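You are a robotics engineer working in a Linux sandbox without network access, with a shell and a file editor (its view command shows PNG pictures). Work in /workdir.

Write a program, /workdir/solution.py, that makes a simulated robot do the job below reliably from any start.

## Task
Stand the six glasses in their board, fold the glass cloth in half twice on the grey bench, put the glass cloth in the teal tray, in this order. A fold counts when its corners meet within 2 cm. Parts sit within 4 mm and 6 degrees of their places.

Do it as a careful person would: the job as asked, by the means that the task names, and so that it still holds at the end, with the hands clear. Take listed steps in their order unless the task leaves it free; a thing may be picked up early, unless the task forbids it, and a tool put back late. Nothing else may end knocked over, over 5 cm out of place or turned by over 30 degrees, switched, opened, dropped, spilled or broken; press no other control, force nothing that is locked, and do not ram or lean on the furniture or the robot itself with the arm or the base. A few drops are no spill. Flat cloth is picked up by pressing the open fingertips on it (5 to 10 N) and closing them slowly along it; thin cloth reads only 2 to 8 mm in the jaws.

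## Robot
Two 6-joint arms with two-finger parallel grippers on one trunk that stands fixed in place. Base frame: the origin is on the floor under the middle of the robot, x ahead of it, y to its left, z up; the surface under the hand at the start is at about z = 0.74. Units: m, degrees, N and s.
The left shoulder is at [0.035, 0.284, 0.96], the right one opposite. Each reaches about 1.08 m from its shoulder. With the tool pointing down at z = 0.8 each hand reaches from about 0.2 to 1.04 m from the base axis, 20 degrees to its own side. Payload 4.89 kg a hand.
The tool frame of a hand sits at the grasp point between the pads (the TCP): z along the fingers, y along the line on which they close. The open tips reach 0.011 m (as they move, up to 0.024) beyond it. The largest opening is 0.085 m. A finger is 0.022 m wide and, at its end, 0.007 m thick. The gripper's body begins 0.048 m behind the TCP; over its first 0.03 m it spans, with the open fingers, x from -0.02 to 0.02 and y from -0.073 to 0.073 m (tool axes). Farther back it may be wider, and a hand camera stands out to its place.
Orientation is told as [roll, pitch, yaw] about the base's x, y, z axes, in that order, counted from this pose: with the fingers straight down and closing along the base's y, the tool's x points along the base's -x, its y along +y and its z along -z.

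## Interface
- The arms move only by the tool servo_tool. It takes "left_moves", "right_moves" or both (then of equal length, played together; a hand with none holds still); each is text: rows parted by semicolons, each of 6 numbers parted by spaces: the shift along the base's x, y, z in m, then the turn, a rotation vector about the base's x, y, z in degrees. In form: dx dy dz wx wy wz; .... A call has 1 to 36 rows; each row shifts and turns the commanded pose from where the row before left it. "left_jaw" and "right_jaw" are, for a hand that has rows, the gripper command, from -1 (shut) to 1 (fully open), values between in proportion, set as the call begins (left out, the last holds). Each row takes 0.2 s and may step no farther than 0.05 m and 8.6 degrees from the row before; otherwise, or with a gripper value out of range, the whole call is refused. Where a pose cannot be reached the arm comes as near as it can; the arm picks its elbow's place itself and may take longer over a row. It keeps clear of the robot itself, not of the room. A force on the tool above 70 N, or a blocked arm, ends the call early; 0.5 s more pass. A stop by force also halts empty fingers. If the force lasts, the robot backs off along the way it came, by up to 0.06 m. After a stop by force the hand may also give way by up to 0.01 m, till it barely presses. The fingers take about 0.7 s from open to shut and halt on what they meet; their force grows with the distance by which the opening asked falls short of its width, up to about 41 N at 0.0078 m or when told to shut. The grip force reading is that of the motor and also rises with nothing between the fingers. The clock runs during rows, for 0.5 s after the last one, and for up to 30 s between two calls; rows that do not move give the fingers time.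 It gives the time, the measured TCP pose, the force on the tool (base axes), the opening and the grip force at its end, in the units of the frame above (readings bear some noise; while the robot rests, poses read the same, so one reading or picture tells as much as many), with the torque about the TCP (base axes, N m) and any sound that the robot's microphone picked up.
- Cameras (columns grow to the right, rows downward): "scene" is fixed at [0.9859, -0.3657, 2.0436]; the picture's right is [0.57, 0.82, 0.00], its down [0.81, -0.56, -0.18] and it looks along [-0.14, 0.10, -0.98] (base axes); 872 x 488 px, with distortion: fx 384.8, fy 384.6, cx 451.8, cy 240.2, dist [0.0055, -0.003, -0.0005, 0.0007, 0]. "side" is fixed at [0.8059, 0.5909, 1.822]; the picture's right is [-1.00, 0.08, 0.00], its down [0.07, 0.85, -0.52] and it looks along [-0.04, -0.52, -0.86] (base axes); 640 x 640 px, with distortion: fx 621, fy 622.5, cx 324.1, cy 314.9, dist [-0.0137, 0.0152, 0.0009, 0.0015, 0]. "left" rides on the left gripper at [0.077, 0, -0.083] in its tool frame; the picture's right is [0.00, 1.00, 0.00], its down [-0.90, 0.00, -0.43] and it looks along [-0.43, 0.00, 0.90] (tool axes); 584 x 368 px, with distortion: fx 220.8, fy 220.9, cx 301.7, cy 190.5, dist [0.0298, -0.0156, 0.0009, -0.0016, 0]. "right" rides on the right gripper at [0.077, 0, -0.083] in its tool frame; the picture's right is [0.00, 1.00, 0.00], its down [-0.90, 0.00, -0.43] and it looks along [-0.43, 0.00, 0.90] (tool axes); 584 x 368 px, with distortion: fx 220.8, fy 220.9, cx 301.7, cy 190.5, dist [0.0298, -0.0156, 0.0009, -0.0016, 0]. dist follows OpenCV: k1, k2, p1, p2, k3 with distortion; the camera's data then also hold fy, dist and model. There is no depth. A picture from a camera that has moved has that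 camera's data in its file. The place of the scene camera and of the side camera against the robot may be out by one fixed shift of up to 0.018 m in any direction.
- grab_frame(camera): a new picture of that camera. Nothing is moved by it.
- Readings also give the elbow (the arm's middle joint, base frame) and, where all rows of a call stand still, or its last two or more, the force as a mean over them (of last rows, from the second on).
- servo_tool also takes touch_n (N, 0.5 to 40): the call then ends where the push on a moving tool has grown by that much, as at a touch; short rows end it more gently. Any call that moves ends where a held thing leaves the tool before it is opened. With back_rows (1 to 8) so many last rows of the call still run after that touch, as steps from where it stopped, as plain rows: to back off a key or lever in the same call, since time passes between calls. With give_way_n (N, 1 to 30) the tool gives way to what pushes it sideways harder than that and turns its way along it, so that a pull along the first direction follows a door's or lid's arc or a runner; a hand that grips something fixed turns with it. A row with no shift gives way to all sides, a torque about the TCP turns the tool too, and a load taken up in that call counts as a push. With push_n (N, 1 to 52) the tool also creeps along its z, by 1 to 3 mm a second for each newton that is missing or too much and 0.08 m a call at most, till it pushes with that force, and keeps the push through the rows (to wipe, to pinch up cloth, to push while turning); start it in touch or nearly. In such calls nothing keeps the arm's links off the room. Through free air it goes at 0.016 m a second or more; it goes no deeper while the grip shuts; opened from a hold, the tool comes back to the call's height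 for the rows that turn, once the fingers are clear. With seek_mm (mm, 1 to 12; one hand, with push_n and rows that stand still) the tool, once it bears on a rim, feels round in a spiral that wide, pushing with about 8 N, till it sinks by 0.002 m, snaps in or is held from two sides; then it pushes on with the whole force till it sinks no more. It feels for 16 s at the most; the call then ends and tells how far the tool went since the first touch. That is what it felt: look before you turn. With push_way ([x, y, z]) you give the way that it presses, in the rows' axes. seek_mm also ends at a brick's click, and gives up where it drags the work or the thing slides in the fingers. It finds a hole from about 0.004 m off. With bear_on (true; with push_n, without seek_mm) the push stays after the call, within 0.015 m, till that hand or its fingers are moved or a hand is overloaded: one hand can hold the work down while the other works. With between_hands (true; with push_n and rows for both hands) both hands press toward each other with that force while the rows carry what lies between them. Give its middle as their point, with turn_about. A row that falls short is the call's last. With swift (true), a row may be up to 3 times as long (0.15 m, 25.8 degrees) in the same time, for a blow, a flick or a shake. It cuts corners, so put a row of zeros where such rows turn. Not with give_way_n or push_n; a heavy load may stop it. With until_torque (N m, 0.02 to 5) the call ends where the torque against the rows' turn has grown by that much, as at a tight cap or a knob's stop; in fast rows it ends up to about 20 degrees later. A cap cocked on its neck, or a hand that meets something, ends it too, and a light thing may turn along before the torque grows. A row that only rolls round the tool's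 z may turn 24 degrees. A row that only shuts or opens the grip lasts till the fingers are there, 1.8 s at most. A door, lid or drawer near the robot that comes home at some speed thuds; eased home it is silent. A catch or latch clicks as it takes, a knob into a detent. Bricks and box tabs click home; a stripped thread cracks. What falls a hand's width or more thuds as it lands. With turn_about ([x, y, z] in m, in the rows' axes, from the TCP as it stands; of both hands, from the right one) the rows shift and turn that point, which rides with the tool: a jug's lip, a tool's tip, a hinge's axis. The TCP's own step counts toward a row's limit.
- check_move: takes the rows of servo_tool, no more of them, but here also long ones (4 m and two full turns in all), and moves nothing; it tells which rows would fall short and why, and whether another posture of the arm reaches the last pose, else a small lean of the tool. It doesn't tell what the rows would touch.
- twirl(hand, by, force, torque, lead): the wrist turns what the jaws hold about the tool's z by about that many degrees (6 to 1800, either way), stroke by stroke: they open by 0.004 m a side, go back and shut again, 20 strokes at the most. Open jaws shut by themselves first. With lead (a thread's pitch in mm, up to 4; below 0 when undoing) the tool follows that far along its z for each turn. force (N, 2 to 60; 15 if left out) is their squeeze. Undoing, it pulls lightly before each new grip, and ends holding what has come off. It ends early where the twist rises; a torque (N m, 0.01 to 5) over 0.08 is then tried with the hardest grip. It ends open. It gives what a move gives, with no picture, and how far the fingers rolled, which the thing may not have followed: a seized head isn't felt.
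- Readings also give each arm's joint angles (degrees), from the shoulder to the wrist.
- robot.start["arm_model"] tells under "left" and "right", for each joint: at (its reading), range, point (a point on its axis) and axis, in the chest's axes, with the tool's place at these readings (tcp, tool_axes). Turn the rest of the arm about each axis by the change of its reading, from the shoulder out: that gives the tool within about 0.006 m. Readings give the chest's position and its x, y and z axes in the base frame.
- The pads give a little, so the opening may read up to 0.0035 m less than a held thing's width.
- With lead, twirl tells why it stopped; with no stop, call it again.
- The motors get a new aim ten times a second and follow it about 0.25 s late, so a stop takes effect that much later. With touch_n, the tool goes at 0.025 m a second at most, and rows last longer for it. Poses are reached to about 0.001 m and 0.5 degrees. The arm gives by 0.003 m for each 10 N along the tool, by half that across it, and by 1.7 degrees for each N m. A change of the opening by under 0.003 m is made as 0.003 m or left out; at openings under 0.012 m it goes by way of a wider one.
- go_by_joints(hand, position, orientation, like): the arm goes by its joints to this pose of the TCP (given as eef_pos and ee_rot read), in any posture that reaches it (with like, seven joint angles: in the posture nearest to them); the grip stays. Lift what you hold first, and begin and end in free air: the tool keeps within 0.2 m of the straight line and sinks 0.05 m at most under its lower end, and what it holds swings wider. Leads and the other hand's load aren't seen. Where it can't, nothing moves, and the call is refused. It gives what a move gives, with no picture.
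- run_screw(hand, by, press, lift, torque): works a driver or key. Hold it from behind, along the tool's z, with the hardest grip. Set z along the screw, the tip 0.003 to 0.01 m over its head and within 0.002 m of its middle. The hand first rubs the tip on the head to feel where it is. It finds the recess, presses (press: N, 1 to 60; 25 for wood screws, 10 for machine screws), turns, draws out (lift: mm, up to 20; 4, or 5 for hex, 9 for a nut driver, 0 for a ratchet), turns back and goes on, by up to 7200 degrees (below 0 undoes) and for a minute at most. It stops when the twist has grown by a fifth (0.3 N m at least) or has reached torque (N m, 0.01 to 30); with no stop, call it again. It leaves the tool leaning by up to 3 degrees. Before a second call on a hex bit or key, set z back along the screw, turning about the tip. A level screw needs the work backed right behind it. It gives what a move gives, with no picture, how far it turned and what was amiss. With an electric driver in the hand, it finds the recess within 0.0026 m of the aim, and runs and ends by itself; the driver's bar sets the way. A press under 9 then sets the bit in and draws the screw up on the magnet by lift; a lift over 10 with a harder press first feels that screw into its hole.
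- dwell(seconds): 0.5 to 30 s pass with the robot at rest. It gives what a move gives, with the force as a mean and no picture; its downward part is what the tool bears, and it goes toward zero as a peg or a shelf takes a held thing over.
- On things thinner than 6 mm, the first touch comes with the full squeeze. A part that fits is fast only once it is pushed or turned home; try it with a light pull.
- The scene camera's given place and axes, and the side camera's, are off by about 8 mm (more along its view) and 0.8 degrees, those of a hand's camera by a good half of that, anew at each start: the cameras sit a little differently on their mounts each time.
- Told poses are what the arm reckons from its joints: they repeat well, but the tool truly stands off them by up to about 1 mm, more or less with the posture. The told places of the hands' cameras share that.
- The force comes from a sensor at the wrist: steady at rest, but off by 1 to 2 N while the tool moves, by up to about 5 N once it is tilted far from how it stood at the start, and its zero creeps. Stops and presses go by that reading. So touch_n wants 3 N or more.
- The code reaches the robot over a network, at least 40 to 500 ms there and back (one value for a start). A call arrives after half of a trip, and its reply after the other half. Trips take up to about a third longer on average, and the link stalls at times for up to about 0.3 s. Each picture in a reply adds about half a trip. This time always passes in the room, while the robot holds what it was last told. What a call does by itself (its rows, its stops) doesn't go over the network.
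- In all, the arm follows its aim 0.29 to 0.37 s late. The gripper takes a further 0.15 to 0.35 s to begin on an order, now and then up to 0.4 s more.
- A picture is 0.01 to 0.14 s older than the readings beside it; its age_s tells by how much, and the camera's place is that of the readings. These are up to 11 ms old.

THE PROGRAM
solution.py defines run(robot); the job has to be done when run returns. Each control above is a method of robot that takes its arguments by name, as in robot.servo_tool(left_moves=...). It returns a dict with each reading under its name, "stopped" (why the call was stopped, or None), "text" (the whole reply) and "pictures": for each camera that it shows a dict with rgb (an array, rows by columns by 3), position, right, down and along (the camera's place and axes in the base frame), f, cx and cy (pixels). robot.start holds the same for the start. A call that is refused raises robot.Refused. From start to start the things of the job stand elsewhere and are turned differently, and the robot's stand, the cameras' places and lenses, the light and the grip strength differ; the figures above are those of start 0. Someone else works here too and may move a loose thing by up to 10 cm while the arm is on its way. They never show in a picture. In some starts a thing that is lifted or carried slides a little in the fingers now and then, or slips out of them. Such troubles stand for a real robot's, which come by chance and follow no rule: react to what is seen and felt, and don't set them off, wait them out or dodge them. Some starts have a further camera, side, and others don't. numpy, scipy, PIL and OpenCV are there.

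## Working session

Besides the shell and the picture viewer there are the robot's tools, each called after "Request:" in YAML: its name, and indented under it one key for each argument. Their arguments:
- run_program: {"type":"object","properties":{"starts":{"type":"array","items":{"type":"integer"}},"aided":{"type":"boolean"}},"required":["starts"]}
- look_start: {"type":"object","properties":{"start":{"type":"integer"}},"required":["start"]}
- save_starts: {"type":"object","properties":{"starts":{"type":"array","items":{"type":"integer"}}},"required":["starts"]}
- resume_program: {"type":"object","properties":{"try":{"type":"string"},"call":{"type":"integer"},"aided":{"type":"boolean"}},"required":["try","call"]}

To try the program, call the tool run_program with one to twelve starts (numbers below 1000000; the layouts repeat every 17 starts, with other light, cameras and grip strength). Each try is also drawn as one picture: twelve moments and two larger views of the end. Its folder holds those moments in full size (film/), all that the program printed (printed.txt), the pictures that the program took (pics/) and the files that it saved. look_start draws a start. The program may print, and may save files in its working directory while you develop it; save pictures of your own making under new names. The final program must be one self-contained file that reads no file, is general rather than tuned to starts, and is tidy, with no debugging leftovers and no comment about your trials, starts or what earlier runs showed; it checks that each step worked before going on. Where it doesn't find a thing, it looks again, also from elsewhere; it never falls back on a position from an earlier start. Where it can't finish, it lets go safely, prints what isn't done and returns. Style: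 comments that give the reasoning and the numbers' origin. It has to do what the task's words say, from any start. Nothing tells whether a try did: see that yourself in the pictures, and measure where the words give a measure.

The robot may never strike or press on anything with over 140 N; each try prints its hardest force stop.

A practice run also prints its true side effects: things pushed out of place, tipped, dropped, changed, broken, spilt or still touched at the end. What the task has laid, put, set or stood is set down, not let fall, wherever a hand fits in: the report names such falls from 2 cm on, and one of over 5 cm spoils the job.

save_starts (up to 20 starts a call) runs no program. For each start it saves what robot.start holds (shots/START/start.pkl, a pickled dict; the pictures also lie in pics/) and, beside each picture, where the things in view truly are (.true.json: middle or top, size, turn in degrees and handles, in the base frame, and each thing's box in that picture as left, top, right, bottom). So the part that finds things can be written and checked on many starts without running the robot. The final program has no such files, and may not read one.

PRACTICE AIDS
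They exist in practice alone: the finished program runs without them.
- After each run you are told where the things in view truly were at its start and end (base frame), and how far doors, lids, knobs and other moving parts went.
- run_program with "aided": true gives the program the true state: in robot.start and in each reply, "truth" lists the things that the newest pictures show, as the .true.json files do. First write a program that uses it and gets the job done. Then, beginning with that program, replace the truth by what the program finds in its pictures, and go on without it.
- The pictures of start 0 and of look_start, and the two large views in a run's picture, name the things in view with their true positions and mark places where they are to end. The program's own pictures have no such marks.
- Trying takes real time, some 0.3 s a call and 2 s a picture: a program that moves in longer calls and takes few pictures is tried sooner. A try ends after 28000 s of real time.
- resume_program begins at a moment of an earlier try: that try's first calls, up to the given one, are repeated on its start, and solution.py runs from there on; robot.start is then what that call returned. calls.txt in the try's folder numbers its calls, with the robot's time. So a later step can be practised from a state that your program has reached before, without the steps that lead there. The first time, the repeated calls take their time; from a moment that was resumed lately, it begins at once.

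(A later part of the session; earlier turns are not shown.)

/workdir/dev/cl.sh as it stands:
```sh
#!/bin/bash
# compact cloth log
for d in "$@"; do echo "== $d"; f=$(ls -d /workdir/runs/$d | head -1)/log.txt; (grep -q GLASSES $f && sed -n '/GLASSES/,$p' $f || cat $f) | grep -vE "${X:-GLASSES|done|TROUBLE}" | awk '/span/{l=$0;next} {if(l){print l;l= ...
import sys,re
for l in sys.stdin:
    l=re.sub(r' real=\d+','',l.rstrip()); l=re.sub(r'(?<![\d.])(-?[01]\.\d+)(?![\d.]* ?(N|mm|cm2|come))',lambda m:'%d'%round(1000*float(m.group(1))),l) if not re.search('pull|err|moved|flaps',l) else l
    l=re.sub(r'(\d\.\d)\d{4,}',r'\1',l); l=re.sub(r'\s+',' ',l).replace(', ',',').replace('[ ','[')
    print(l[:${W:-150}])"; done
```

```bash
cd /workdir; cat src/60_cloth.py
```

```text
# ---------------------------------------------------------------- the cloth

# Openings for a pinch: the strip's has to draw in two layers.
PINCH, STRIP_PINCH = 0.035, 0.045
# What shut fingers read: up to 0.7 mm on nothing, up to 1.8 mm on a mere hem, which slips under the cloth's
# weight, 2 to 3.6 mm on a ridge of one layer and 4 mm or more on a ridge of two.
EMPTY, ONE_LAYER, TWO_LAYERS = 0.0008, 0.00185, 0.00385
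PRESS = dict(push_n=8, push_way=[0, 0, -1])     # the task asks for 5 to 10 N
FINGERTIPS = (0.0, 0.0, tip_reach(0.0))
HALF_SPAN = 0.048       # from the strip's middle to each hand; that leaves 25 mm to its sides
DIAGONAL = math.hypot(LONG, SHORT)
LAYER = 0.0023          # the thickness of a layer, as they lie on each other
# How far the outline of a fold may exceed its size for the corners to be surely, or likely, within 2 cm.
SURE, LIKELY = 0.009, 0.013
LOW = 0.008             # the fingertips' height for laying cloth down


class Cloth:
    """Spreads the cloth, folds it twice and lays it in the tray.

    Cloth that is lowered onto the bench tucks its end under, and its layers slide on each other. So it is
    hung before the bench's near edge and drawn on over that edge, which leaves it flat and its layers even.
    Each step begins with a look and is chosen by the shape that lies there, so a mishap only costs steps.
    """

    def __init__(self, arms, eyes, bench):
        self.arms, self.eyes, self.bench = arms, eyes, bench
        self.holding = []
        self.laid_at = None
        self.folds = self.redraws = self.beginnings = self.goes = 0

    # ------------------------------------------------------------ the steps

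    def fold_and_put_away(self):
        """Works till the cloth, folded twice on the bench, lies in the tray."""
        self.bench.check_tray()
        steps = []
        for _ in range(60):
            try:
                self.set_down()
                sheet = self.find()
                step = self.next_step(sheet)
                if step is None:
                    return
                # A step that has not helped three times running will not; hanging the cloth up changes its state.
                steps.append(step)
                if steps[-4:] == [step] * 4:
                    steps[-1], self.folds = self.fold_on_diagonal, 0
                steps[-1](sheet)
            except Mishap as mishap:
                print("!mishap", str(mishap)[:60])  # DEV
                self.laid_at = None
        raise Trouble("the cloth could not be folded")

    def next_step(self, sheet):
        """The step that suits the cloth as it lies; None if nothing is left to do."""
        in_tray = self.bench.in_tray(sheet.outline)
        if self.folds:
            miss = sheet.misfit(LONG / self.folds, SHORT / 2)
            if self.folds == 2: self.dev_close()  # DEV
            # A strip can be put right from far off. In a packet that far off a layer has buckled, and stays so.
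            if SURE < miss < (0.05 if self.folds == 1 else 0.018) and self.redraws < 2 and not in_tray:
                return self.redraw
            # Beginning anew has its own risks, so what is likely to do is kept, the more readily each time.
            if miss > LIKELY + 0.002 * (self.beginnings - 1):
                self.folds = 0
        if self.folds == 2:
            return self.lay_in_tray if in_tray < 0.97 else None
        if self.folds == 1:
            return self.fold_across
        if sheet.middle_line():
            return self.fold_along
        return self.spread if sheet.long_edge() else self.fold_on_diagonal

    def fold_on_diagonal(self, sheet):
        """Hangs the cloth by a corner; its lowest point is then the opposite one. Lays it down by these two,
        which leaves a long edge of its upper flap free, and spreads it by that.

        What looks like a corner of a heap is often a fold. The lowest point is a corner all the same, so if
        the cloth hangs too short it is put down and taken by that point.
        """
        tips = [tip for _, tip in sheet.corners()]
        # Hung by a corner, 0.22 m up, the cloth trails 0.32 to 0.39 m behind the hand.
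        for least in (0.33, 0.305, 0.305, 0.305):
            backward = self.take_first(sheet, tips)
            tail, tip, length = self.draw_tail(sheet, backward)
            if length > least:
                break
            self.drop_tail(tip)
            sheet = self.find()
            tips = [corner for _, corner in sorted(sheet.corners(), key=lambda c: c[0] + 1000 * norm(c[1] - tip))]
        else:
            raise Mishap("no corner of the cloth was found")
        spot, hems = tail.hold_at(tip)
        self.pinch({"left": (spot, min(hems, key=lambda hem: abs(hem + 60)))}, tail)
        # Each hold is 4 to 5 cm inside its corner; across the weave the cloth gives by a few hundredths.
        span = self.hang_taut({"left": -90.0, "right": wrap(90 + backward)}, DIAGONAL - 0.11, DIAGONAL + 0.01)
        self.draw_on(span, 0.21, 0.05, 0.1)
        sheet = self.find()
        if edge := sheet.top_flap():
            self.spread(sheet, edge)

    def take_first(self, sheet, tips):
        """Pinches the first tip that the right hand can, or else anywhere; gives the hand's yaw against the hem.

        The ridge runs along a hem: one on the bias is springy, and slips from the fingers.
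        """
        inner = sheet.grid.xy[sheet.inside > 0.02][::200]
        for spot, hems in itertools.chain(map(sheet.hold_at, tips), ((spot, [0.0]) for spot in inner)):
            for hem in sorted(hems, key=lambda hem: abs(wrap(hem, 180.0))):
                yaw = wrap(hem, 180.0)
                if self.pinch_pose("right", spot, yaw) is not None:
                    print("  corner", spot, "%.0f" % yaw)  # DEV
                    self.arms.park(["left"])
                    self.pinch({"right": (spot, yaw)}, sheet)
                    return yaw - hem
        raise Mishap("the cloth cannot be reached")

    def draw_tail(self, sheet, backward):
        """Hangs the cloth from the right hand and trails it over the bench; gives it, its tip and how far that is."""
        arms, edge = self.arms, self.bench.edge
        # Drawn aslant toward the tray, the tail keeps off the glasses and the arms keep off each other.
        end = np.array([edge + 0.41, rectangle(self.bench.tray, TRAY)[:, 1].max() + 0.01])
        start = np.array([edge - 0.05, end[1] + 0.27])
        yaw = wrap(bearing(start - end) + backward)
        above = [self.tips("right", xy, DIAGONAL + 0.01, yaw) for xy in (sheet.middle, start)]
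        self.carry({"right": [raised(arms.aim["right"], 0.08), *above, self.tips("right", start, 0.22, yaw)]}, 0.2)
        self.carry({"right": self.tips("right", end, 0.22, yaw)}, 0.16)
        self.dev("tail")  # DEV
        expected = end + 0.3 * unit(start - end)
        tail = Sheet(self.bench, [self.eyes.look_at("left", at(expected, TOP), 0.35, 0.0)], expected)
        tip = tail.outline[np.argmax(np.linalg.norm(tail.outline - end, axis=1))]
        print("  tail", tip, "%.0f length %.3f" % (tail.angle_at(tip, 0.05), norm(tip - end)))  # DEV
        return tail, tip, norm(tip - end)

    def drop_tail(self, tip):
        """Puts the held end down where there is room, as far from the tip as it can without dragging that."""
        arms, grid = self.arms, self.bench.grid
        held = self.fingertips("right")[:2]
        score = np.minimum(self.room(), 0.06) - 0.3 * np.linalg.norm(grid.xy - held, axis=2)
        spot = grid.peak(score * (np.linalg.norm(grid.xy - tip, axis=2) < norm(held - tip) + 0.06) + 1.0 * (self.room() > 0.04))
        arms.park(["left"])
        self.carry({"right": [self.tips("right", spot, height, arms.aim["right"][5]) for height in (0.12, 0.02)]}, 0.18)
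        self.let_go(0.0)
        self.laid_at = (spot + tip) / 2, (abs(spot - tip)[0] + 0.08, 0.3)

    def spread(self, sheet, edge=None):
        """Hangs the cloth by the corners of a long edge and lays it down open."""
        self.pinch(self.facing([sheet.hold_at(tip)[0] for tip in edge or sheet.long_edge()]), sheet)
        span = self.hang_taut({"left": -90.0, "right": 90.0}, LONG - 0.1, LONG)
        self.draw_on(span, 0.25, 0.05, LONG / 2)

    def fold_along(self, sheet):
        """Lifts the open cloth by its long middle line, so that its halves hang together, and lays it down."""
        self.dev("line", line=sheet.middle_line())  # DEV
        self.pinch(self.facing(sheet.middle_line()), sheet, off_line=np.zeros(2))
        self.folds, self.redraws, self.goes, self.beginnings = 1, 0, 0, self.beginnings + 1
        self.lay_folded()

    def fold_across(self, sheet):
        """Does the same with the strip's middle line; held at one point only, its halves would splay."""
        middle, yaw = sheet.centre(), bearing(sheet.deep)
        self.dev("centre", centre=sheet.centre())  # DEV
        near, far = middle - HALF_SPAN * sheet.deep, middle + HALF_SPAN * sheet.deep
        # One hand stands behind the other. By check_move the wrists clear each other if they lean apart by
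        # 24 degrees, and by 32 at y = 0.2; a further go leans more. The far hand leans as far as it reaches.
        apart = 26 + 40 * max(0.0, middle[1]) + 4 * self.goes
        self.goes += 1
        behind = self.pinch_pose("left", far, yaw - 180, np.linspace(apart / 2, 0.0, 5), STRIP_PINCH)
        pitch = 0.0 if behind is None else pitch_of(behind)
        print("  pitches %.0f %.0f" % (pitch, apart - pitch))  # DEV
        spots = {"right": (near, yaw, [apart - pitch]), "left": (far, yaw - 180, [pitch])}
        # The half that comes to lie below goes the longer way round the bend under the fingers: it gets 6 mm more.
        self.pinch(spots, sheet, STRIP_PINCH, TWO_LAYERS, 0.003 * sheet.along)
        self.folds, self.redraws = 2, 0
        self.lay_folded()

    def redraw(self, sheet):
        """Hangs a fold that lies askew by its crease once more, which lets the layers fall even."""
        self.redraws += 1
        half = sheet.length / 2 - 0.035 if self.folds == 1 else HALF_SPAN
        forward = self.take_crease(sheet, {h: SIDE[h] * half for h in HANDS}, 8.0 * (self.folds == 2))
        self.lay_folded(-0.25 * LONG / (3 - self.folds) * forward)

    def lay_folded(self, back=(0.0, 0.0)):
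        """Lifts the crease that both hands hold, turns it square to the bench's edge and draws the cloth on.

        back is a shift on the way up, for a crease that is peeled off the bench toward the robot.
        """
        arms = self.arms
        held = {h: self.fingertips(h)[:2] + back for h in HANDS}
        middle, between = (held["left"] + held["right"]) / 2, held["left"] - held["right"]
        hang, half_width = (SHORT / 2, LONG / 2) if self.folds == 1 else (LONG / 2, SHORT / 4)

        def pose_at(hand, turn):
            yaw = arms.aim[hand][5] + turn
            xy = middle + SIDE[hand] * norm(between) / 2 * heading(bearing(between) + turn)
            return self.tips(hand, xy, hang + 0.02, yaw, pitch_of(arms.aim[hand]) * heading(yaw))

        turns = np.linspace(0.0, wrap(90 - bearing(between)), 10)
        ways = {h: [pose_at(h, turn) for turn in turns] for h in HANDS}
        self.carry({h: way[0] for h, way in ways.items()}, 0.15)
        self.dev("hung")  # DEV
        if abs(turns[-1]) > 10:
            self.carry(ways, 0.1)
        # The fingers hold 2 cm of each half. The strip's holds are 3 cm inside its ends, with any pleat drawn out.
        if self.folds == 1:
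            self.draw_on(max(norm(between) + 0.002, LONG - 0.07), hang - 0.02, 0.06, half_width, roll=30.0)
        else:
            # The packet needs room to be taken again and to swing round to the tray.
            self.draw_on(norm(between), hang - 0.02, 0.05, half_width, ahead=0.025, liked=self.bench.tray[1] + 0.46)

    def lay_in_tray(self, sheet):
        """Takes the packet by its crease and trails it over the tray's rim, which keeps the layers even."""
        self.bench.check_tray()
        forward = self.take_crease(sheet, {"right": 0.0})
        poses, way = self.way_to_tray(self.fingertips("right")[:2], forward)
        self.carry({"right": poses}, 0.12, 2)
        self.dev("laid")  # DEV
        self.let_go(0.012 * way)
        self.laid_at = self.bench.tray[:2], (LONG / 2, SHORT / 2)

    def way_to_tray(self, start, forward):
        """The poses that trail the packet into the tray over its near end, and the way in which it enters."""
        tray = self.bench.tray
        way = heading(wrap(tray[2], 180.0))
        # The packet follows the hand like a trailer 0.1 m long, which cuts corners: so the hand swings out wide.
        marks = [start, tray[:2] - (TRAY[0] / 2 + 0.07) * way - 0.03 * across(way),
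                 tray[:2] - 0.08 * way - 0.015 * across(way), tray[:2] + 0.088 * way]
        behind, poses = start - 0.1 * forward, []
        for point in np.vstack([np.linspace(a, b, 13)[1:] for a, b in zip(marks, marks[1:])]):
            lead = unit(point - behind)
            behind = point - 0.1 * lead
            height = min(0.07, 0.03 + norm(point - start), LOW + TRAY_FLOOR - TOP + 0.45 * norm(point - marks[-1]))
            yaw = nearest_turn(bearing(lead) + 90, (poses[-1] if poses else self.arms.aim["right"])[5])
            poses.append(self.tips("right", point, height, yaw))
        return poses, way

    # ------------------------------------------------------------ seeing

    def find(self):
        """Looks at the cloth from straight above where it was laid, or else wherever it is."""
        arms, bench = self.arms, self.bench
        for farther in (0.0, 0.04, 0.06, 0.08, 0.14):
            if self.laid_at is None:
                patch = largest_patch(bench.cloth_map(bench.overview(HANDS), bench.grid, TOP + 0.01)[0] > 0.5)
                if patch.sum() * bench.grid.cell ** 2 < 0.004:
                    continue
                cells = bench.grid.xy[patch]
                self.laid_at = (cells.min(0) + cells.max(0)) / 2, np.ptp(cells, axis=0)
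            (middle, size), self.laid_at = self.laid_at, None
            # Between the picture's top and the fingers a camera sees about as deep as it is high.
            distance, wide = max(0.28, size[0] + 0.08) + farther, size[1] > 0.3
            # Each hand looks at the end that it will take, so that the errors of its arm cancel.
            poses = {h: self.eyes.viewpoint(h, at(middle + [0.0, 0.16 * SIDE[h]], TOP), distance, 0.0) for h in HANDS}
            if wide and all(p is not None for p in poses.values()):
                arms.travel(poses, {h: OPEN for h in HANDS})
                views = [self.eyes.look(h) for h in HANDS]
            else:
                arms.park(["left"])
                views = [self.eyes.look_at("right", at(middle, TOP), distance, 0.0)]
            try:
                sheet = Sheet(bench, views, middle, (0.003 if wide else 0.007) + (TRAY_FLOOR - TOP) * bench.in_tray(middle))
            except Mishap:
                continue
            self.dev("found" if sheet.whole else "partly")  # DEV
            if sheet.whole:
                return sheet
            self.laid_at = (sheet.middle, np.ptp(sheet.outline, axis=0)) if farther != 0.06 else None
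        raise Trouble("the cloth was not found on the bench")

    def check_unmoved(self, sheet, views):
        """A last look from just over the pinch: the cloth has to lie where the sheet has it."""
        likeness, seen = self.bench.cloth_map(views, sheet.grid, sheet.z)
        gone = np.sum(seen & (sheet.inside > 0.012) & (likeness < 0.3)) * sheet.grid.cell ** 2
        come = seen & (sheet.inside < -0.012) & (likeness > 0.7)  # DEV
        if gone > 0 or come.sum() > 200: print("  moved? gone %.1f come %.1f cm2" % (gone * 1e4, come.sum() * 0.0225))  # DEV
        if gone > 0.0008:
            raise Mishap("the cloth has moved")

    def room(self):
        """The distance from each cell of the bench to its edge, the board or the tray."""
        bench = self.bench
        return bench.grid.depth(bench.top() & ~bench.grid.fill(rectangle(bench.board, BOARD))
                                & ~bench.grid.fill(rectangle(bench.tray, TRAY)))

    def lane(self, span, hang, margin, half_width, ahead=0.0, liked=-0.03):
        """Where the hands are to end, span apart, so that what trails lies a margin inside the bench's edge.

        half_width is that of the trailing end, ahead the room wanted beyond the hands, liked the best y. Where the
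        board or the tray is in the way, one hand may go farther than the other, or the margin is given up.
        """
        bench, grid = self.bench, self.bench.grid
        # The fingers' links have to keep off the glasses, so the board counts as 12 mm larger.
        things = grid.fill(rectangle(bench.board, np.array(BOARD) + 0.024)) | grid.fill(rectangle(bench.tray, TRAY))
        on_the_way = np.minimum.accumulate(grid.depth(~things), axis=0)
        y, depth, slant = np.meshgrid(np.arange(-0.2, 0.25, 0.01), hang + margin + np.arange(-0.15, 0.04, 0.003),
                                      np.radians(np.arange(-15, 16, 5)), indexing="ij")
        middle, along = np.stack([bench.edge + depth, y], -1), np.stack([np.sin(slant), np.cos(slant)], -1)

        def room_at(marks):
            return grid.read(on_the_way, (middle + (ahead, 0.0))[..., None, :] + np.array(marks)[:, None] * along[..., None, :]).min(-1)

        # The cloth's leading edge may come close to things; a held corner sticks out 3 cm, and can drag the tray along.
        room = np.minimum(room_at(np.linspace(-1, 1, 15) * max(span / 2, half_width)) - 0.003, room_at([-span / 2, span / 2]) - 0.04)
        inside = depth - hang - half_width * np.abs(np.sin(slant))
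        score = (np.minimum(5 * room, 0.3 * np.minimum(room, 0.05)) - np.abs(inside - margin)
                 - 0.08 * np.abs(slant) - 0.05 * np.abs(y - liked))
        best = np.unravel_index(np.argmax(score), score.shape)
        print("  lane y %.3f inside %.3f room %.3f slant %.0f" % (y[best], inside[best], room[best], math.degrees(slant[best])))  # DEV
        return {h: middle[best] + SIDE[h] * span / 2 * along[best] for h in HANDS}

    def is_clear(self, p, opening):
        """True if the hand keeps off the glasses, and its fingertips on the bench or on the tray's floor."""
        bench, grid = self.bench, self.bench.grid
        tips = p[:3] + np.array([(0.0, side * (opening / 2 + 0.004), tip_reach(opening)) for side in (-1, 1)]) @ axes(p).T
        in_tray = grid.depth(grid.fill(rectangle(bench.tray, TRAY))) - 0.008
        glasses = at(holes_of(bench.board), SEAT + GLASS_HEIGHT)
        return (max(grid.read(room, tips).min() for room in (self.room(), in_tray)) > 0.012
                and clearance(p, hand_points(opening), glasses) > 0.006)

    # ------------------------------------------------------------ handling

    def tips(self, hand, xy, height, yaw, lean=(0.0, 0.0)):
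        """The pose with the shut fingertips so high over a point of the bench."""
        p = self.arms.linkage[hand].eased(at(xy, TOP + height), FINGERTIPS, yaw, lean)
        if p is None:
            raise Mishap("the %s hand does not reach %s" % (hand, np.round(xy, 2)))
        return p

    def pinch_pose(self, hand, spot, yaw, pitches=(0, -8, 8, -16, 16, -24, 24), opening=PINCH):
        """The pose just over a pinch, pitched if need be but with both fingertips level; or None."""
        linkage = self.arms.linkage[hand]
        for pitch in pitches:
            z = TOP + 0.004 + 0.011 * abs(math.sin(math.radians(pitch)))
            p = placed(at(spot, z), (0, 0, tip_reach(opening)), yaw, pitch * heading(yaw))
            if linkage.reaches(p) and linkage.reaches(raised(p, 0.08)) and self.is_clear(p, opening):
                return p
        return None

    def pinch(self, spots, sheet, opening=PINCH, wanted=ONE_LAYER, off_line=None):
        """Presses the open fingertips on the cloth and shuts them, again if need be, till they read what is wanted.

        spots maps a hand to a place and a yaw. With off_line, the pinch is set so far from the nearest red line.
        Only one hand lets go at a time: the other keeps the ridge standing, and a lower layer slides up into it.
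        """
        arms = self.arms
        poses = {h: self.pinch_pose(h, *spot, opening=opening) for h, spot in spots.items()}
        if any(p is None for p in poses.values()):
            raise Mishap("there is no room to pinch the cloth")
        arms.travel({h: raised(p, 0.04) for h, p in poses.items()}, {h: opening for h in poses})
        views = {h: self.eyes.look(h) for h in poses}
        self.check_unmoved(sheet, list(views.values()))
        if off_line is not None:
            poses = {h: shifted(p, red_line(views[h], p) + off_line) for h, p in poses.items()}
        self.holding = list(poses)
        self.press(poses, opening)
        openings = dict.fromkeys(poses, opening)
        for wider, hand in itertools.product((0.006, 0.012, 0.012) if off_line is None else (-0.003, 0.003, -0.009, -0.003), poses):
            if arms.width(hand) <= wanted:
                self.unpinch({hand: poses[hand]}, openings[hand])
                openings[hand] = max(PINCH, opening + wider)
                if off_line is None:
                    poses[hand] = shifted(poses[hand], 0.005 * unit(sheet.near(poses[hand][:2], 0.06).mean(0) - poses[hand][:2]))
                self.press({hand: poses[hand]}, openings[hand])
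        if min(map(arms.width, poses)) <= ONE_LAYER:
            self.unpinch(poses, opening)
            self.holding = []
            raise Mishap("the pinch missed")

    def unpinch(self, poses, opening):
        """Opened while they press, the fingertips lay back what they had drawn in."""
        self.arms.grip({h: opening + 0.006 for h in poses}, wait=3, **PRESS)
        self.arms.go({h: raised(p, 0.04) for h, p in poses.items()}, speed=0.1, wait=1)

    def press(self, poses, opening):
        arms = self.arms
        self.dev_before(poses)  # DEV
        arms.go({h: raised(p, 0.008) for h, p in poses.items()}, speed=0.1, opening={h: opening for h in poses}, wait=1)
        arms.go(poses, ramp=0, touch_n=6)
        for _ in range(3):
            arms.go({h: arms.aim[h] for h in poses}, wait=4, **PRESS)
            if min(arms.force(h)[2] for h in poses) > 5.6:
                break
        arms.grip({h: 0.0 for h in poses}, wait=1, **PRESS)
        self.dev_after(poses, opening, self.folds == 1)  # DEV

    def take_crease(self, sheet, marks, pitch=0.0):
        """Takes folded cloth by its far edge, at marks along that; gives the way in which that edge faces.

        One fingertip pins the layers, so that they cannot slide, while the other scoops the crease up against it.
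        """
        arms = self.arms
        forward = max((sheet.deep, sheet.along, -sheet.along), key=lambda way: way[0])
        middle, thickness = sheet.centre(), LAYER * 2 ** self.folds

        def pose_for(hand, opening):
            edge = sheet.sides(forward, marks[hand] + np.linspace(-0.01, 0.01, 5), middle)[1].mean()
            pin = middle + marks[hand] * across(forward) + (edge - 0.026) * forward
            yaw = bearing(forward) - 90 * SIDE[hand]
            # Rolled by a degree for each millimetre of cloth, the scooping finger skims the bench.
            lean = pitch * heading(yaw) - 900 * thickness * forward
            p = arms.linkage[hand].eased(at(pin, TOP + thickness - 0.001 + 0.00016 * pitch),
                                         (0.0, -SIDE[hand] * opening / 2, tip_reach(opening)), yaw, lean, 10)
            if p is None or not self.is_clear(p, opening):
                raise Mishap("there is no room to take the crease")
            return p

        steps = [(opening, {h: pose_for(h, opening) for h in marks}) for opening in (0.038, 0.026, 0.014, 0.0)]
        opening, poses = steps[0]
        arms.park([h for h in HANDS if h not in marks])
        arms.travel({h: raised(p, 0.04) for h, p in poses.items()}, {h: opening for h in marks})
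        self.check_unmoved(sheet, [self.eyes.look(h) for h in marks])
        arms.go({h: raised(p, 0.01) for h, p in poses.items()}, speed=0.1)
        arms.go(poses, ramp=0, touch_n=10)
        print("  pin", [round(arms.force(h)[2], 1) for h in marks])  # DEV
        for opening, poses in steps[1:]:
            arms.go(poses, opening={h: opening for h in marks}, ramp=0, wait=1 if opening else 4)
        self.holding = list(marks)
        print("  retaken", [(round(1000 * arms.width(h), 1), round(arms.force(h)[2], 1)) for h in marks])  # DEV
        self.dev("retaken", "right")  # DEV
        if not all(self.holds(h) for h in marks):
            self.let_go(0.0)
            raise Mishap("the crease was missed")
        return forward

    @staticmethod
    def facing(spots):
        """Two places with the yaws at which the jaws shut across the line between them, the cameras outward."""
        right, left = sorted(spots, key=lambda spot: spot[1])
        return {"left": (left, bearing(right - left)), "right": (right, bearing(left - right))}

    def holds(self, hand):
        return self.arms.width(hand) > EMPTY

    def carry(self, ways, speed, ramp=3):
        stopped = self.arms.go(ways, speed=speed, ramp=ramp, wait=2)
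        if stopped or not all(self.holds(h) for h in self.holding):
            raise Mishap(stopped or "the cloth slipped from the fingers")

    def fingertips(self, hand):
        p = self.arms.aim[hand]
        return p[:3] + axes(p) @ FINGERTIPS

    def hang_taut(self, yaws, least, most):
        """Lifts the cloth clear with both hands and parts them till it pulls; gives how far apart they are."""
        arms = self.arms
        span = min(norm(self.fingertips("left") - self.fingertips("right")), most - 0.04)

        def apart(span):
            return {h: self.tips(h, (self.bench.edge + 0.12, SIDE[h] * span / 2 - 0.02), 0.33, yaws[h]) for h in HANDS}

        def pull():
            return (arms.force("right")[1] - arms.force("left")[1]) / 2

        self.carry({h: [raised(arms.aim[h], 0.06), p] for h, p in apart(span - 0.015).items()}, 0.18)
        slack = pull()
        while span < most + 0.008:
            self.carry(apart(span), 0.1, 0)
            print("  span %.3f pull %.1f" % (span, pull() - slack))  # DEV
            if pull() - slack > 1.5:
                break
            span += 0.008
        self.dev("taut")  # DEV
        if not least < span < most:
            raise Mishap("the hands do not hold the corners that they should")
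        return span - 0.002 * (pull() - slack)

    def draw_on(self, span, hang, margin, half_width, roll=0.0, **limits):
        """Hangs what the hands hold before the bench, draws it on, and lets go.

        hang is how far it trails. Rolled forward, the fingers leave the ridge lying the way it was drawn.
        """
        arms, edge = self.arms, self.bench.edge
        ends = self.lane(span, hang, margin, half_width, **limits)
        yaws = {h: 90.0 * np.sign(arms.aim[h][5]) for h in HANDS}
        pitches = {h: pitch_of(arms.aim[h]) for h in HANDS}
        middle = (ends["left"] + ends["right"]) / 2

        def pose_at(hand, xy, height):
            # A leaning hand's lowest corner needs more room.
            lean = pitches[hand] * heading(yaws[hand]) - (roll, 0.0)
            return self.tips(hand, xy, height + 0.00016 * norm(lean), yaws[hand], lean)

        height = min(self.fingertips(h)[2] for h in yaws) - TOP
        for height in (height, 0.025):
            self.carry({h: pose_at(h, (edge - 0.045, middle[1] + SIDE[h] * span / 2), height) for h in yaws}, 0.15)
        last = {h: pose_at(h, ends[h], LOW) for h in yaws}
        self.carry(last, 0.12, 2)
        self.dev("drawn")  # DEV
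        self.let_go(np.array([0.01, 0.0]))
        self.laid_at = middle - (hang / 2 - 0.01, 0.0), (hang + 0.04, max(span, 2 * half_width))

    def let_go(self, forward):
        """Opens a little and withdraws; a step forward first tips the pinched ridge over the way it was drawn."""
        arms = self.arms
        hands, self.holding = self.holding, []
        arms.grip({h: 0.024 for h in hands}, wait=2)
        ways = {}
        for h in hands:
            p = shifted(arms.aim[h], forward + np.zeros(2), 0.004)
            clear = p[:3] + axes(p) @ FINGERTIPS - 0.05 * axes(p)[:, 2]
            ways[h] = [p, self.tips(h, clear, clear[2] - TOP, p[5], p[3:5]), self.tips(h, clear, 0.12, p[5], pitch_of(p) * heading(p[5]))]
        arms.go(ways, speed=0.1, wait=1)
        arms.resync(hands)

    def set_down(self):
        """Piles what is still held after a mishap on a free place, with the held corners laid out to the sides."""
        arms = self.arms
        self.holding = [h for h in self.holding if self.holds(h)]
        if not self.holding:
            return
        for h in set(HANDS) - set(self.holding):
            arms.grip({h: PINCH})       # it may still hold a thin edge
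            arms.park([h])
        ends = self.lane(0.38, 0.1, 0.06, 0.2)
        middle = (ends["left"] + ends["right"]) / 2
        up, down = {}, {}
        for h in self.holding:
            now, tips, yaw = arms.aim[h], self.fingertips(h), 90.0 * np.sign(arms.aim[h][5])
            over = middle + (0.0, 0.12 * SIDE[h] * (len(self.holding) == 2))
            up[h] = [self.tips(h, tips, max(tips[2] - TOP, 0.25), now[5], now[3:5]), self.tips(h, over, 0.5, yaw)]
            down[h] = [self.tips(h, over, 0.18, yaw), self.tips(h, ends[h], LOW, yaw)]
        arms.go(up, speed=0.18, ramp=3, wait=1)
        arms.resync(up)
        arms.go(down, speed=0.18, ramp=3)
        self.let_go(0.0)
```

```bash
cd /workdir; export X='GLASSES|done|TROUBLE|moved\?|lines|flaps|flat\?|STOP|tray|close|pin \[|Not done|Stopped|hole|spot|stock|rectangle|taut|drawn|lane|\] tail'; W=125 bash dev/cl.sh 053_start76 053_start77 053_start80
```

```text
== 053_start76
[215 t=468] found [[795,48,744],[844,-31,741],[831,-75,784],[607,-96,741]] open 260 top 800
 corner [640 -101] 38
 pinch w35 right 2.3 mm 6.9 N
 tail [665 -56] 103 length 369
 pinch w35 left 3.6 mm 8.7 N
 span 0.491 pull 1.8
[258 t=560] found [[657,204,741],[851,327,761],[640,-30,742],[829,-156,743]] open 560 top 766
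 pinch w35 left 2.9 mm 8.6 N right 3.6 mm 8.7 N
 span 0.380 pull 2.6
[280 t=609] found [[903,247,758],[622,242,741],[642,-195,741],[928,-167,764]] open 970 top 764
[280 t=609] line err across/along [-7. 1.4] [-5.1 -0.7] open 0.97 top 0.764
 aim 4.0 aim -3.5 pinch w35 left 3.1 mm 8.5 N right 2.1 mm 8.1 N
[289 t=629] hung gaps [22 3 4]@[780 247] [28 13 4]@[807 -176] open 110 top 919
[298 t=649] found gaps [1 -1 2]@[642 278] [1 -3 2]@[639 -153] open 510 top 752
 oversize [-1. 1. 2. 1. 1. 1. 1. -1. 1.] [4. 4. 3. 3. 1. 1. -0. 3. 3. 3. 3. 3. 4. 3. 4.]
[298 t=649] centre err along -1.4 across -6.7 open 0.51 top 0.752
 pitches 14 14
 aim -2.5 aim 3.5 pinch w45 right 3.6 mm 8.8 N true [-195 -197 200 200] moved [18 19 -18 -17] left 3.9 mm 8.8 N true [-201 -2
 pinch w42 right 3.6 mm 7.7 N true [-189 -191] moved [8 3]
 pinch w48 right 4.4 mm 8.5 N true [-191 -189 195 184] moved [0 -1 -4 -15]
[322 t=695] hung x[3 -10 1 7] y[5 5 -10 0] z[-6 11 -2 -3] 3D 23 2D 19 at [636 58 774] open 50 top 989
[332 t=725] found x[-4 4 2 -2] y[0 -4 0 4] z[1 1 -1 0] 3D 10 2D 10 at [645 34 742] open 260 top 754
 oversize [4. 4. 6. 4. 4. 4. 5. 4. 4.] [10. 7. 9. 9. 7. 6. 6. 6. 6. 5. 5. 3. 2. 2. 4.]
 retaken [(3.1,np.float64(400)),(0,np.float64(1500))]
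[343 t=742] retaken x[-4 4 2 -2] y[0 -4 0 4] z[1 1 -1 0] 3D 10 2D 10 at [642 33 742] open 250 top 758
!mishap the crease was missed
[354 t=762] found x[-4 4 2 -2] y[0 -4 0 4] z[1 1 -1 0] 3D 10 2D 10 at [642 33 742] open 270 top 754
 oversize [5. 2. 5. 4. 5. 4. 4. 4. 4.] [11. 9. 7. 9. 7. 7. 6. 6. 6. 6. 5. 5. 3. -0. 4.]
 retaken [(3.9,np.float64(200)),(0,np.float64(1600))]
[365 t=779] retaken x[-4 4 2 -2] y[0 -3 0 4] z[1 1 -1 0] 3D 9 2D 9 at [637 34 742] open 260 top 758
!mishap the crease was missed
[376 t=800] found x[-4 4 2 -2] y[0 -3 0 4] z[1 1 -1 0] 3D 9 2D 9 at [637 34 742] open 270 top 754
 oversize [1. 1. 4. 4. 4. 2. 4. 3. 3.] [9. 9. 9. 7. 7. 6. 6. 6. 6. 6. 4. 4. 3. 2. 4.]
!mishap there is no room to take the crease
[389 t=821] found x[-4 4 2 -2] y[0 -3 0 4] z[1 1 -1 0] 3D 9 2D 9 at [637 34 742] open 270 top 754
 oversize [2. 2. 5. 4. 4. 5. 5. 4. 3.] [9. 9. 7. 7. 6. 6. 7. 7. 7. 4. 5. 5. 4. 3. 4.]
!mishap there is no room to take the crease
[402 t=842] found x[-4 4 2 -2] y[0 -3 0 4] z[1 1 -1 0] 3D 9 2D 9 at [637 34 742] open 270 top 754
 oversize [1. 2. 4. 4. 4. 4. 5. 4. 5.] [9. 9. 9. 7. 7. 6. 6. 6. 6. 6. 4. 4. 4. 1. 4.]
!mishap there is no room to take the crease
[415 t=864] found x[-4 4 2 -2] y[0 -3 0 4] z[1 1 -1 0] 3D 9 2D 9 at [637 34 742] open 270 top 754
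 oversize [2. 1. 4. 4. 4. 6. 4. 4. 4.] [10. 9. 9. 9. 7. 6. 6. 6. 6. 6. 5. 5. 5. 1. 3.]
 corner [649 158] 6
 pinch w35 right 6.0 mm 8.3 N
 tail [719 -62] 105 length 318
[437 t=917] found gaps [-28 -32 0]@[1020 -260] [1 1 1]@[721 -62] open 360 top 803
 corner [736 -90] -16
 pinch w35 right 2.9 mm 7.9 N
 tail [651 -7] 55 length 405
 pinch w35 left 2.1 mm 7.3 N
 span 0.472 pull 1.6
[475 t=1006] found [[820,366,743],[671,228,741],[851,-160,752],[628,-3,741]] open 590 top 766
 pinch w35 left 2.9 mm 10.1 N right 3.6 mm 7.2 N
 span 0.394 pull 1.5
!mishap stopped in row 19 (left hand): the held thing left the tool;
[506 t=1078] found [[736,8,741],[768,-87,741],[768,-178,745],[743,-82,752]] open 230 top 793
 corner [823 -11] -31
 pinch w35 right 6.0 mm 8.5 N
 tail [711 -170] 91 length 290
[525 t=1126] found [[1061,-171,749],[1025,-249,741],[711,-172,743],[811,-44,741]] open 310 top 801
 corner [745 -164] -29
 pinch w35 right 2.9 mm 7.6 N
 tail [647 -85] 100 length 374
 pinch w35 left 2.1 mm 8.8 N
 span 0.486 pull 1.7
[566 t=1217] found [[851,360,746],[768,247,741],[869,-155,741],[655,13,741]] open 450 top 770
== 053_start77
[121 t=207] found [[714,-16,759],[785,-84,742],[727,-116,787],[610,-210,741]] open 260 top 794
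 corner [775 -141 ] -41
 pinch w35 right 2.8 mm 8.2 N
 tail [619 -171] 56 length 322
[140 t=252] found [[617,-169,753],[763,-204,741],[896,-263,759],[777,-290,745]] open 320 top 779
 corner [659 -203] 4
 pinch w35 right 2.4 mm 8.9 N
 tail [619 -144] 106 length 336
 pinch w35 left 4.9 mm 9.1 N
 span 0.455 pull 1.7
[181 t=335] found [[746,-305,744],[533,-101,741],[766,218,747],[546,42,741]] open 610 top 758
 pinch w35 left 5.6 mm 7.8 N right 2.4 mm 6.9 N
 span 0.369 pull 2.3
[203 t=380] found [[538,-102,741],[826,-74,758],[808,345,752],[538,334,741]] open 940 top 758
[203 t=380] line err across/along [-5.3 -2.9] [-4.7 7.6] open 0.94 top 0.758
 aim 5.0 aim -9.0 pinch w35 left 2.4 mm 7.4 N right 2.4 mm 8.1 N
[212 t=397] hung gaps [23 19 4]@[682 -104] [5 8 4]@[687 330 ] open 100 top 919
[221 t=416] found gaps [-1 -7 0]@[544 -254] [1 -5 4]@[547 181] open 500 top 750
 oversize [-7. -5. -5. -3. -4. -2. -2. 1. 2.] [3. 2. 1. 1. -0. -0. -0. -0. -0. 1. -0. -0. 1. -0. 1.]
[221 t=416] centre err along -1.4 across -9.7 open 0.5 top 0.75
 pitches 13 13
 aim -2.0 aim -0.5 pinch w45 right 2.8 mm 8.3 N true [-200 -194 202 196] moved [20 19 -18 -19] left 2.4 mm 8.0 N true [-200 -
 pinch w42 right 6.6 mm 7.4 N true [-193 -197] moved [8 10]
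 pinch w42 left 5.9 mm 8.8 N true [-200 -194] moved [2 2]
[245 t=464] hung x[-16 -4 7 12] y[-11 5 2 5] z[2 -1 -3 0] 3D 32 2D 32 at [559 -32 772] open 60 top 993
[255 t=490] found x[9 -3 -4 -3] y[-14 0 5 8] z[0 -2 -1 2] 3D 25 2D 25 at [536 -86 743] open 260 top 763
 oversize [-2. -3. -2. -1. -0. 1. -1. 1. 1.] [-2. 4. 7. 9. 7. 10. 10. 12. 12. 13. 14. 13. 15. 16. 16.]
 retaken [(2.1,np.float64(1800)),(2.1,np.float64(-600))]
[266 t=505] retaken x[9 -3 -4 -3] y[-14 1 5 8] z[1 -2 -1 2] 3D 25 2D 25 at [529 -85 743] open 260 top 764
[268 t=508] hung gaps [0 -13 0]@[617 -101] [13 -3 0]@[645 75] open 100 top 989
[277 t=531] found gaps [1 -24 1]@[533 -123] [12 29 10]@[495 67] open 360 top 765
 oversize [-36. -29. -20. -14. -10. 2. 8. 13. 20.] [72. 72. 72. 72. 72. 74. 72. 70. 68. 65. 63. 51. 24. 3. -31.]
 corner [559 -100 ] 4
 pinch w35 right 2.4 mm 7.0 N
 tail [738 -218] 105 length 197
[299 t=580] found gaps [0 12 5]@[950 -293] [-106 -127 16]@[862 -263] open 280 top 799
 corner [763 -237] 4
 pinch w35 right 2.1 mm 7.9 N
 tail [733 -224] 99 length 197
[319 t=628] found gaps [17 -15 7]@[731 -226] [107 21 4]@[872 -344] open 240 top 798
 corner [767 -232 ] 32
 pinch w35 right 3.2 mm 8.1 N
 tail [582 -249] 101 length 327
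 pinch w35 left 3.8 mm 8.4 N
 span 0.448 pull 1.6
[360 t=715] partly [[732,-284,741],[588,-79,741],[729,208,741],[827,54,751]] open 400 top 775
[363 t=717] found [[732,-284,741],[588,-79,741],[729,208,741],[827,54,751]] open 400 top 775
[372 t=725] found [[732,-284,741],[588,-79,741],[729,208,741],[827,54,751]] open 400 top 775
 corner [743 169] -30
 pinch w35 right 2.4 mm 8.3 N
 tail [568 -179] 96 length 364
 pinch w35 left 1.8 mm 8.3 N
 pinch w41 left 3.8 mm 8.2 N
 span 0.440 pull 1.6
[415 t=816] found [[742,217,741],[537,50,745],[756,-286,741],[556,-97,750]] open 590 top 764
 pinch w35 left 2.8 mm 8.3 N right 2.4 mm 10.0 N
 span 0.355 pull 4.7
[439 t=862] found [[784,90,741],[563,100,744],[546,-331,749],[828,-310,741]] open 900 top 770
 pinch w35 left 2.1 mm 5.8 N right 2.8 mm 6.8 N
 span 0.393 pull 3.6
[459 t=903] found [[546,347,746],[761,327,744],[773,-90,754],[545,-81,752]] open 880 top 756
[459 t=903] line err across/along [-4.2 -1.5] [-7.3 -10.5] open 0.88 top 0.756
 aim 6.0 aim -6.5 pinch w35 left 2.8 mm 8.2 N right 2.4 mm 8.7 N
[468 t=920] hung gaps [37 -15 18]@[688 346] [-18 5 0]@[692 -79] open 110 top 919
[477 t=938] found gaps [-19 2 5]@[547 189] [6 6 10]@[549 -238] open 500 top 769
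 oversize [-1. -1. -1. -0. -1. -1. -1. -2. -4.] [3. 3. 1. 1. -0. 1. 1. 1. 1. 3. 3. 1. -0. -0. -5.]
[477 t=938] centre err along -1.7 across -8.3 open 0.5 top 0.769
 pitches 13 13
 aim -2.0 aim 4.0 pinch w45 right 3.8 mm 8.0 N true [-193 -187 203 202] moved [21 21 -13 -17] left 7.3 mm 8.0 N true [-206 -2
 pinch w42 right 2.4 mm 7.1 N true [-194 -188] moved [0 0]
 pinch w48 right 5.6 mm 8.0 N true [-193 -186 179 175] moved [0 1 -15 -16]
[502 t=984] hung x[-13 -9 19 4] y[12 -8 6 -10] z[3 12 -20 6] 3D 45 2D 33 at [550 -23 772] open 70 top 988
[512 t=1012] found x[-1 13 -17 6] y[-14 -21 29 6] z[2 -1 -1 -1] 3D 58 2D 58 at [535 -104 742] open 280 top 764
 oversize [5. 5. 2. 4. 4. 5. 10. 9. -8.] [2. 6. 7. 10. 9. 13. 14. 16. 16. 18. 21. 23. 24. 28. 25.]
 corner [730 -97] 4
 pinch w35 right 4.9 mm 8.1 N
 tail [999 -360] 75 length 104
[533 t=1055] partly gaps [21 1 5]@[861 -318] [-65 47 38]@[926 -375] open 190 top 798
[536 t=1058] found gaps [21 1 5]@[861 -318] [-65 47 38]@[926 -375] open 190 top 798
== 053_start80
[129 t=236] found [[637,-41,750],[723,-73,742],[672,-156,782],[527,-256,744]] open 270 top 801
 corner [641 -76] -31
 pinch w35 right 4.0 mm 7.5 N
 tail [631 -231] 103 length 244
[149 t=288] found [[860,-339,758],[799,-364,742],[633,-239,741],[673,-256,742]] open 220 top 808
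 corner [664 -231] -37
 pinch w35 right 3.2 mm 7.9 N
 tail [522 -219] 97 length 349
 pinch w35 left 3.2 mm 8.6 N
 span 0.472 pull 1.9
[191 t=386] found [[686,151,751],[545,27,741],[724,-350,752],[566,-234,743]] open 410 top 776
 pinch w35 left 9.6 mm 8.0 N right 2.8 mm 9.4 N
 span 0.372 pull 3.5
[213 t=436] found [[775,122,750],[547,142,741],[481,-287,741],[719,-264,762]] open 870 top 763
 pinch w35 left 4.4 mm 6.3 N right 4.0 mm 7.3 N
 span 0.389 pull 1.8
[233 t=481] found [[489,138,746],[718,119,747],[738,-302,765],[476,-292,742]] open 880 top 765
[233 t=481] line err across/along [-3.8 3.2] [-3.5 -0.5] open 0.88 top 0.765
 aim 5.0 aim -7.5 pinch w35 left 2.8 mm 8.6 N right 4.4 mm 8.6 N
[242 t=501] hung gaps [-17 9 0]@[641 135] [-8 4 2]@[638 -296] open 140 top 919
[251 t=520] found gaps [4 8 6]@[495 190 ] [1 -7 1]@[493 -242] open 500 top 752
 oversize [-7. -7. -4. -5. -5. -4. -2. -2. -1.] [3. 3. 4. 3. 1. 1. -0. -0. -0. -0. -1. -0. 2. -0. -0.]
[251 t=520] centre err along -2.4 across -9.2 open 0.5 top 0.752
 pitches 13 13
 aim 2.5 aim 2.5 pinch w45 right 2.4 mm 7.3 N true [-198 -207 199 199] moved [17 15 -10 -18] left 3.6 mm 6.5 N true [-204 -20
 pinch w42 right 2.4 mm 8.3 N true [193 193] moved [-3 -3]
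 pinch w42 left 4.4 mm 6.6 N true [188 199] moved [-1 0]
 pinch w48 right 8.0 mm 8.6 N true [-193 -204 181 180] moved [0 -1 -9 -10]
[282 t=586] hung x[-12 -13 11 14] y[13 -6 -1 -7] z[5 11 -19 3] 3D 39 2D 33 at [494 -20 776] open 70 top 993
[292 t=616] found x[2 17 -17 -1] y[-11 -14 15 11] z[5 -3 -1 -3] 3D 45 2D 45 at [497 -133 744] open 280 top 761
 oversize [13. 14. 12. 10. 7. 6. 2. 1. 1.] [22. 25. 23. 20. 19. 16. 13. 11. 10. 9. 8. 7. 6. 3. -3.]
 corner [690 -97] 9
 pinch w35 right 10.8 mm 7.9 N
 tail [948 -315] 89 length 104
[313 t=665] partly x[-12 -4 -1 16] y[2 4 -5 -1] z[-3 24 -11 -11] 3D 41 2D 28 at [773 -368 768] open 160 top 792
[316 t=668] found x[-12 -4 -1 16] y[2 4 -5 -1] z[-3 24 -11 -11] 3D 41 2D 28 at [773 -368 768] open 160 top 792
 corner [918 -303] 25
 pinch w35 right 4.0 mm 9.2 N
 tail [753 -255] 74 length 130
[337 t=717] found [[752,-264,741],[752,-374,756],[751,-357,754],[783,-341,765]] open 150 top 810
 corner [781 -248] -0
 pinch w35 right 2.8 mm 8.4 N
 tail [559 -249] 98 length 304
[358 t=776] found [[692,-314,745],[565,-254,741],[806,-197,744],[869,-347,759]] open 300 top 788
 corner [597 -263] 23
 pinch w35 right 2.0 mm 6.8 N
 tail [511 -225] 100 length 357
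 pinch w35 left 3.6 mm 7.8 N
 span 0.495 pull 1.9
[402 t=875] found [[472,-198,741],[704,-365,753],[528,-6,743],[694,93,758]] open 560 top 772
 pinch w35 left 4.0 mm 8.0 N right 4.0 mm 8.0 N
 span 0.372 pull 2.0
[425 t=926] found [[460,-288,742],[752,-308,743],[783,119,746],[496,142,741]] open 980 top 755
[425 t=926] line err across/along [-5.5 -4.1] [-3.2 2.1] open 0.98 top 0.755
 aim 4.0 aim -6.5 pinch w35 left 2.4 mm 8.7 N right 2.4 mm 6.4 N
[434 t=947] hung gaps [11 10 12]@[614 -300 ] [-20 2 2]@[633 127] open 120 top 919
[443 t=967] found gaps [-14 -3 1]@[497 -252] [0 1 1]@[499 182] open 500 top 757
 oversize [-5. -4. -2. -4. -4. -4. -5. -7. -5.] [3. 1. 1. 1. 3. 2. 3. -0. 1. 1. 1. 3. 1. 1. -0.]
[443 t=967] centre err along 1.0 across -10.8 open 0.5 top 0.757
 pitches 13 13
 aim 2.5 aim -2.0 pinch w45 right 6.8 mm 9.0 N true [-203 -205 194 195] moved [18 19 -15 -15] left 4.8 mm 8.3 N true [-196 -1
[453 t=988] hung x[-8 8 0 1] y[-8 -3 0 12] z[2 -2 1 1] 3D 22 2D 22 at [516 -33 770 ] open 60 top 993
[463 t=1018] found x[10 -4 -2 -4] y[-13 4 2 7] z[-1 -5 1 3] 3D 25 2D 24 at [488 -108 746] open 260 top 758
 oversize [1. 2. 3. 1. 1. 2. 1. 3. 2.] [5. 6. 6. 6. 7. 6. 7. 8. 10. 14. 14. 15. 16. 17. 19.]
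 corner [683 -103] -3
 pinch w35 right 6.4 mm 9.7 N
 tail [676 -267] 104 length 188
[484 t=1066] found [[777,-368,779],[675,-268,741],[696,-276,747],[868,-348,751]] open 280 top 796
```

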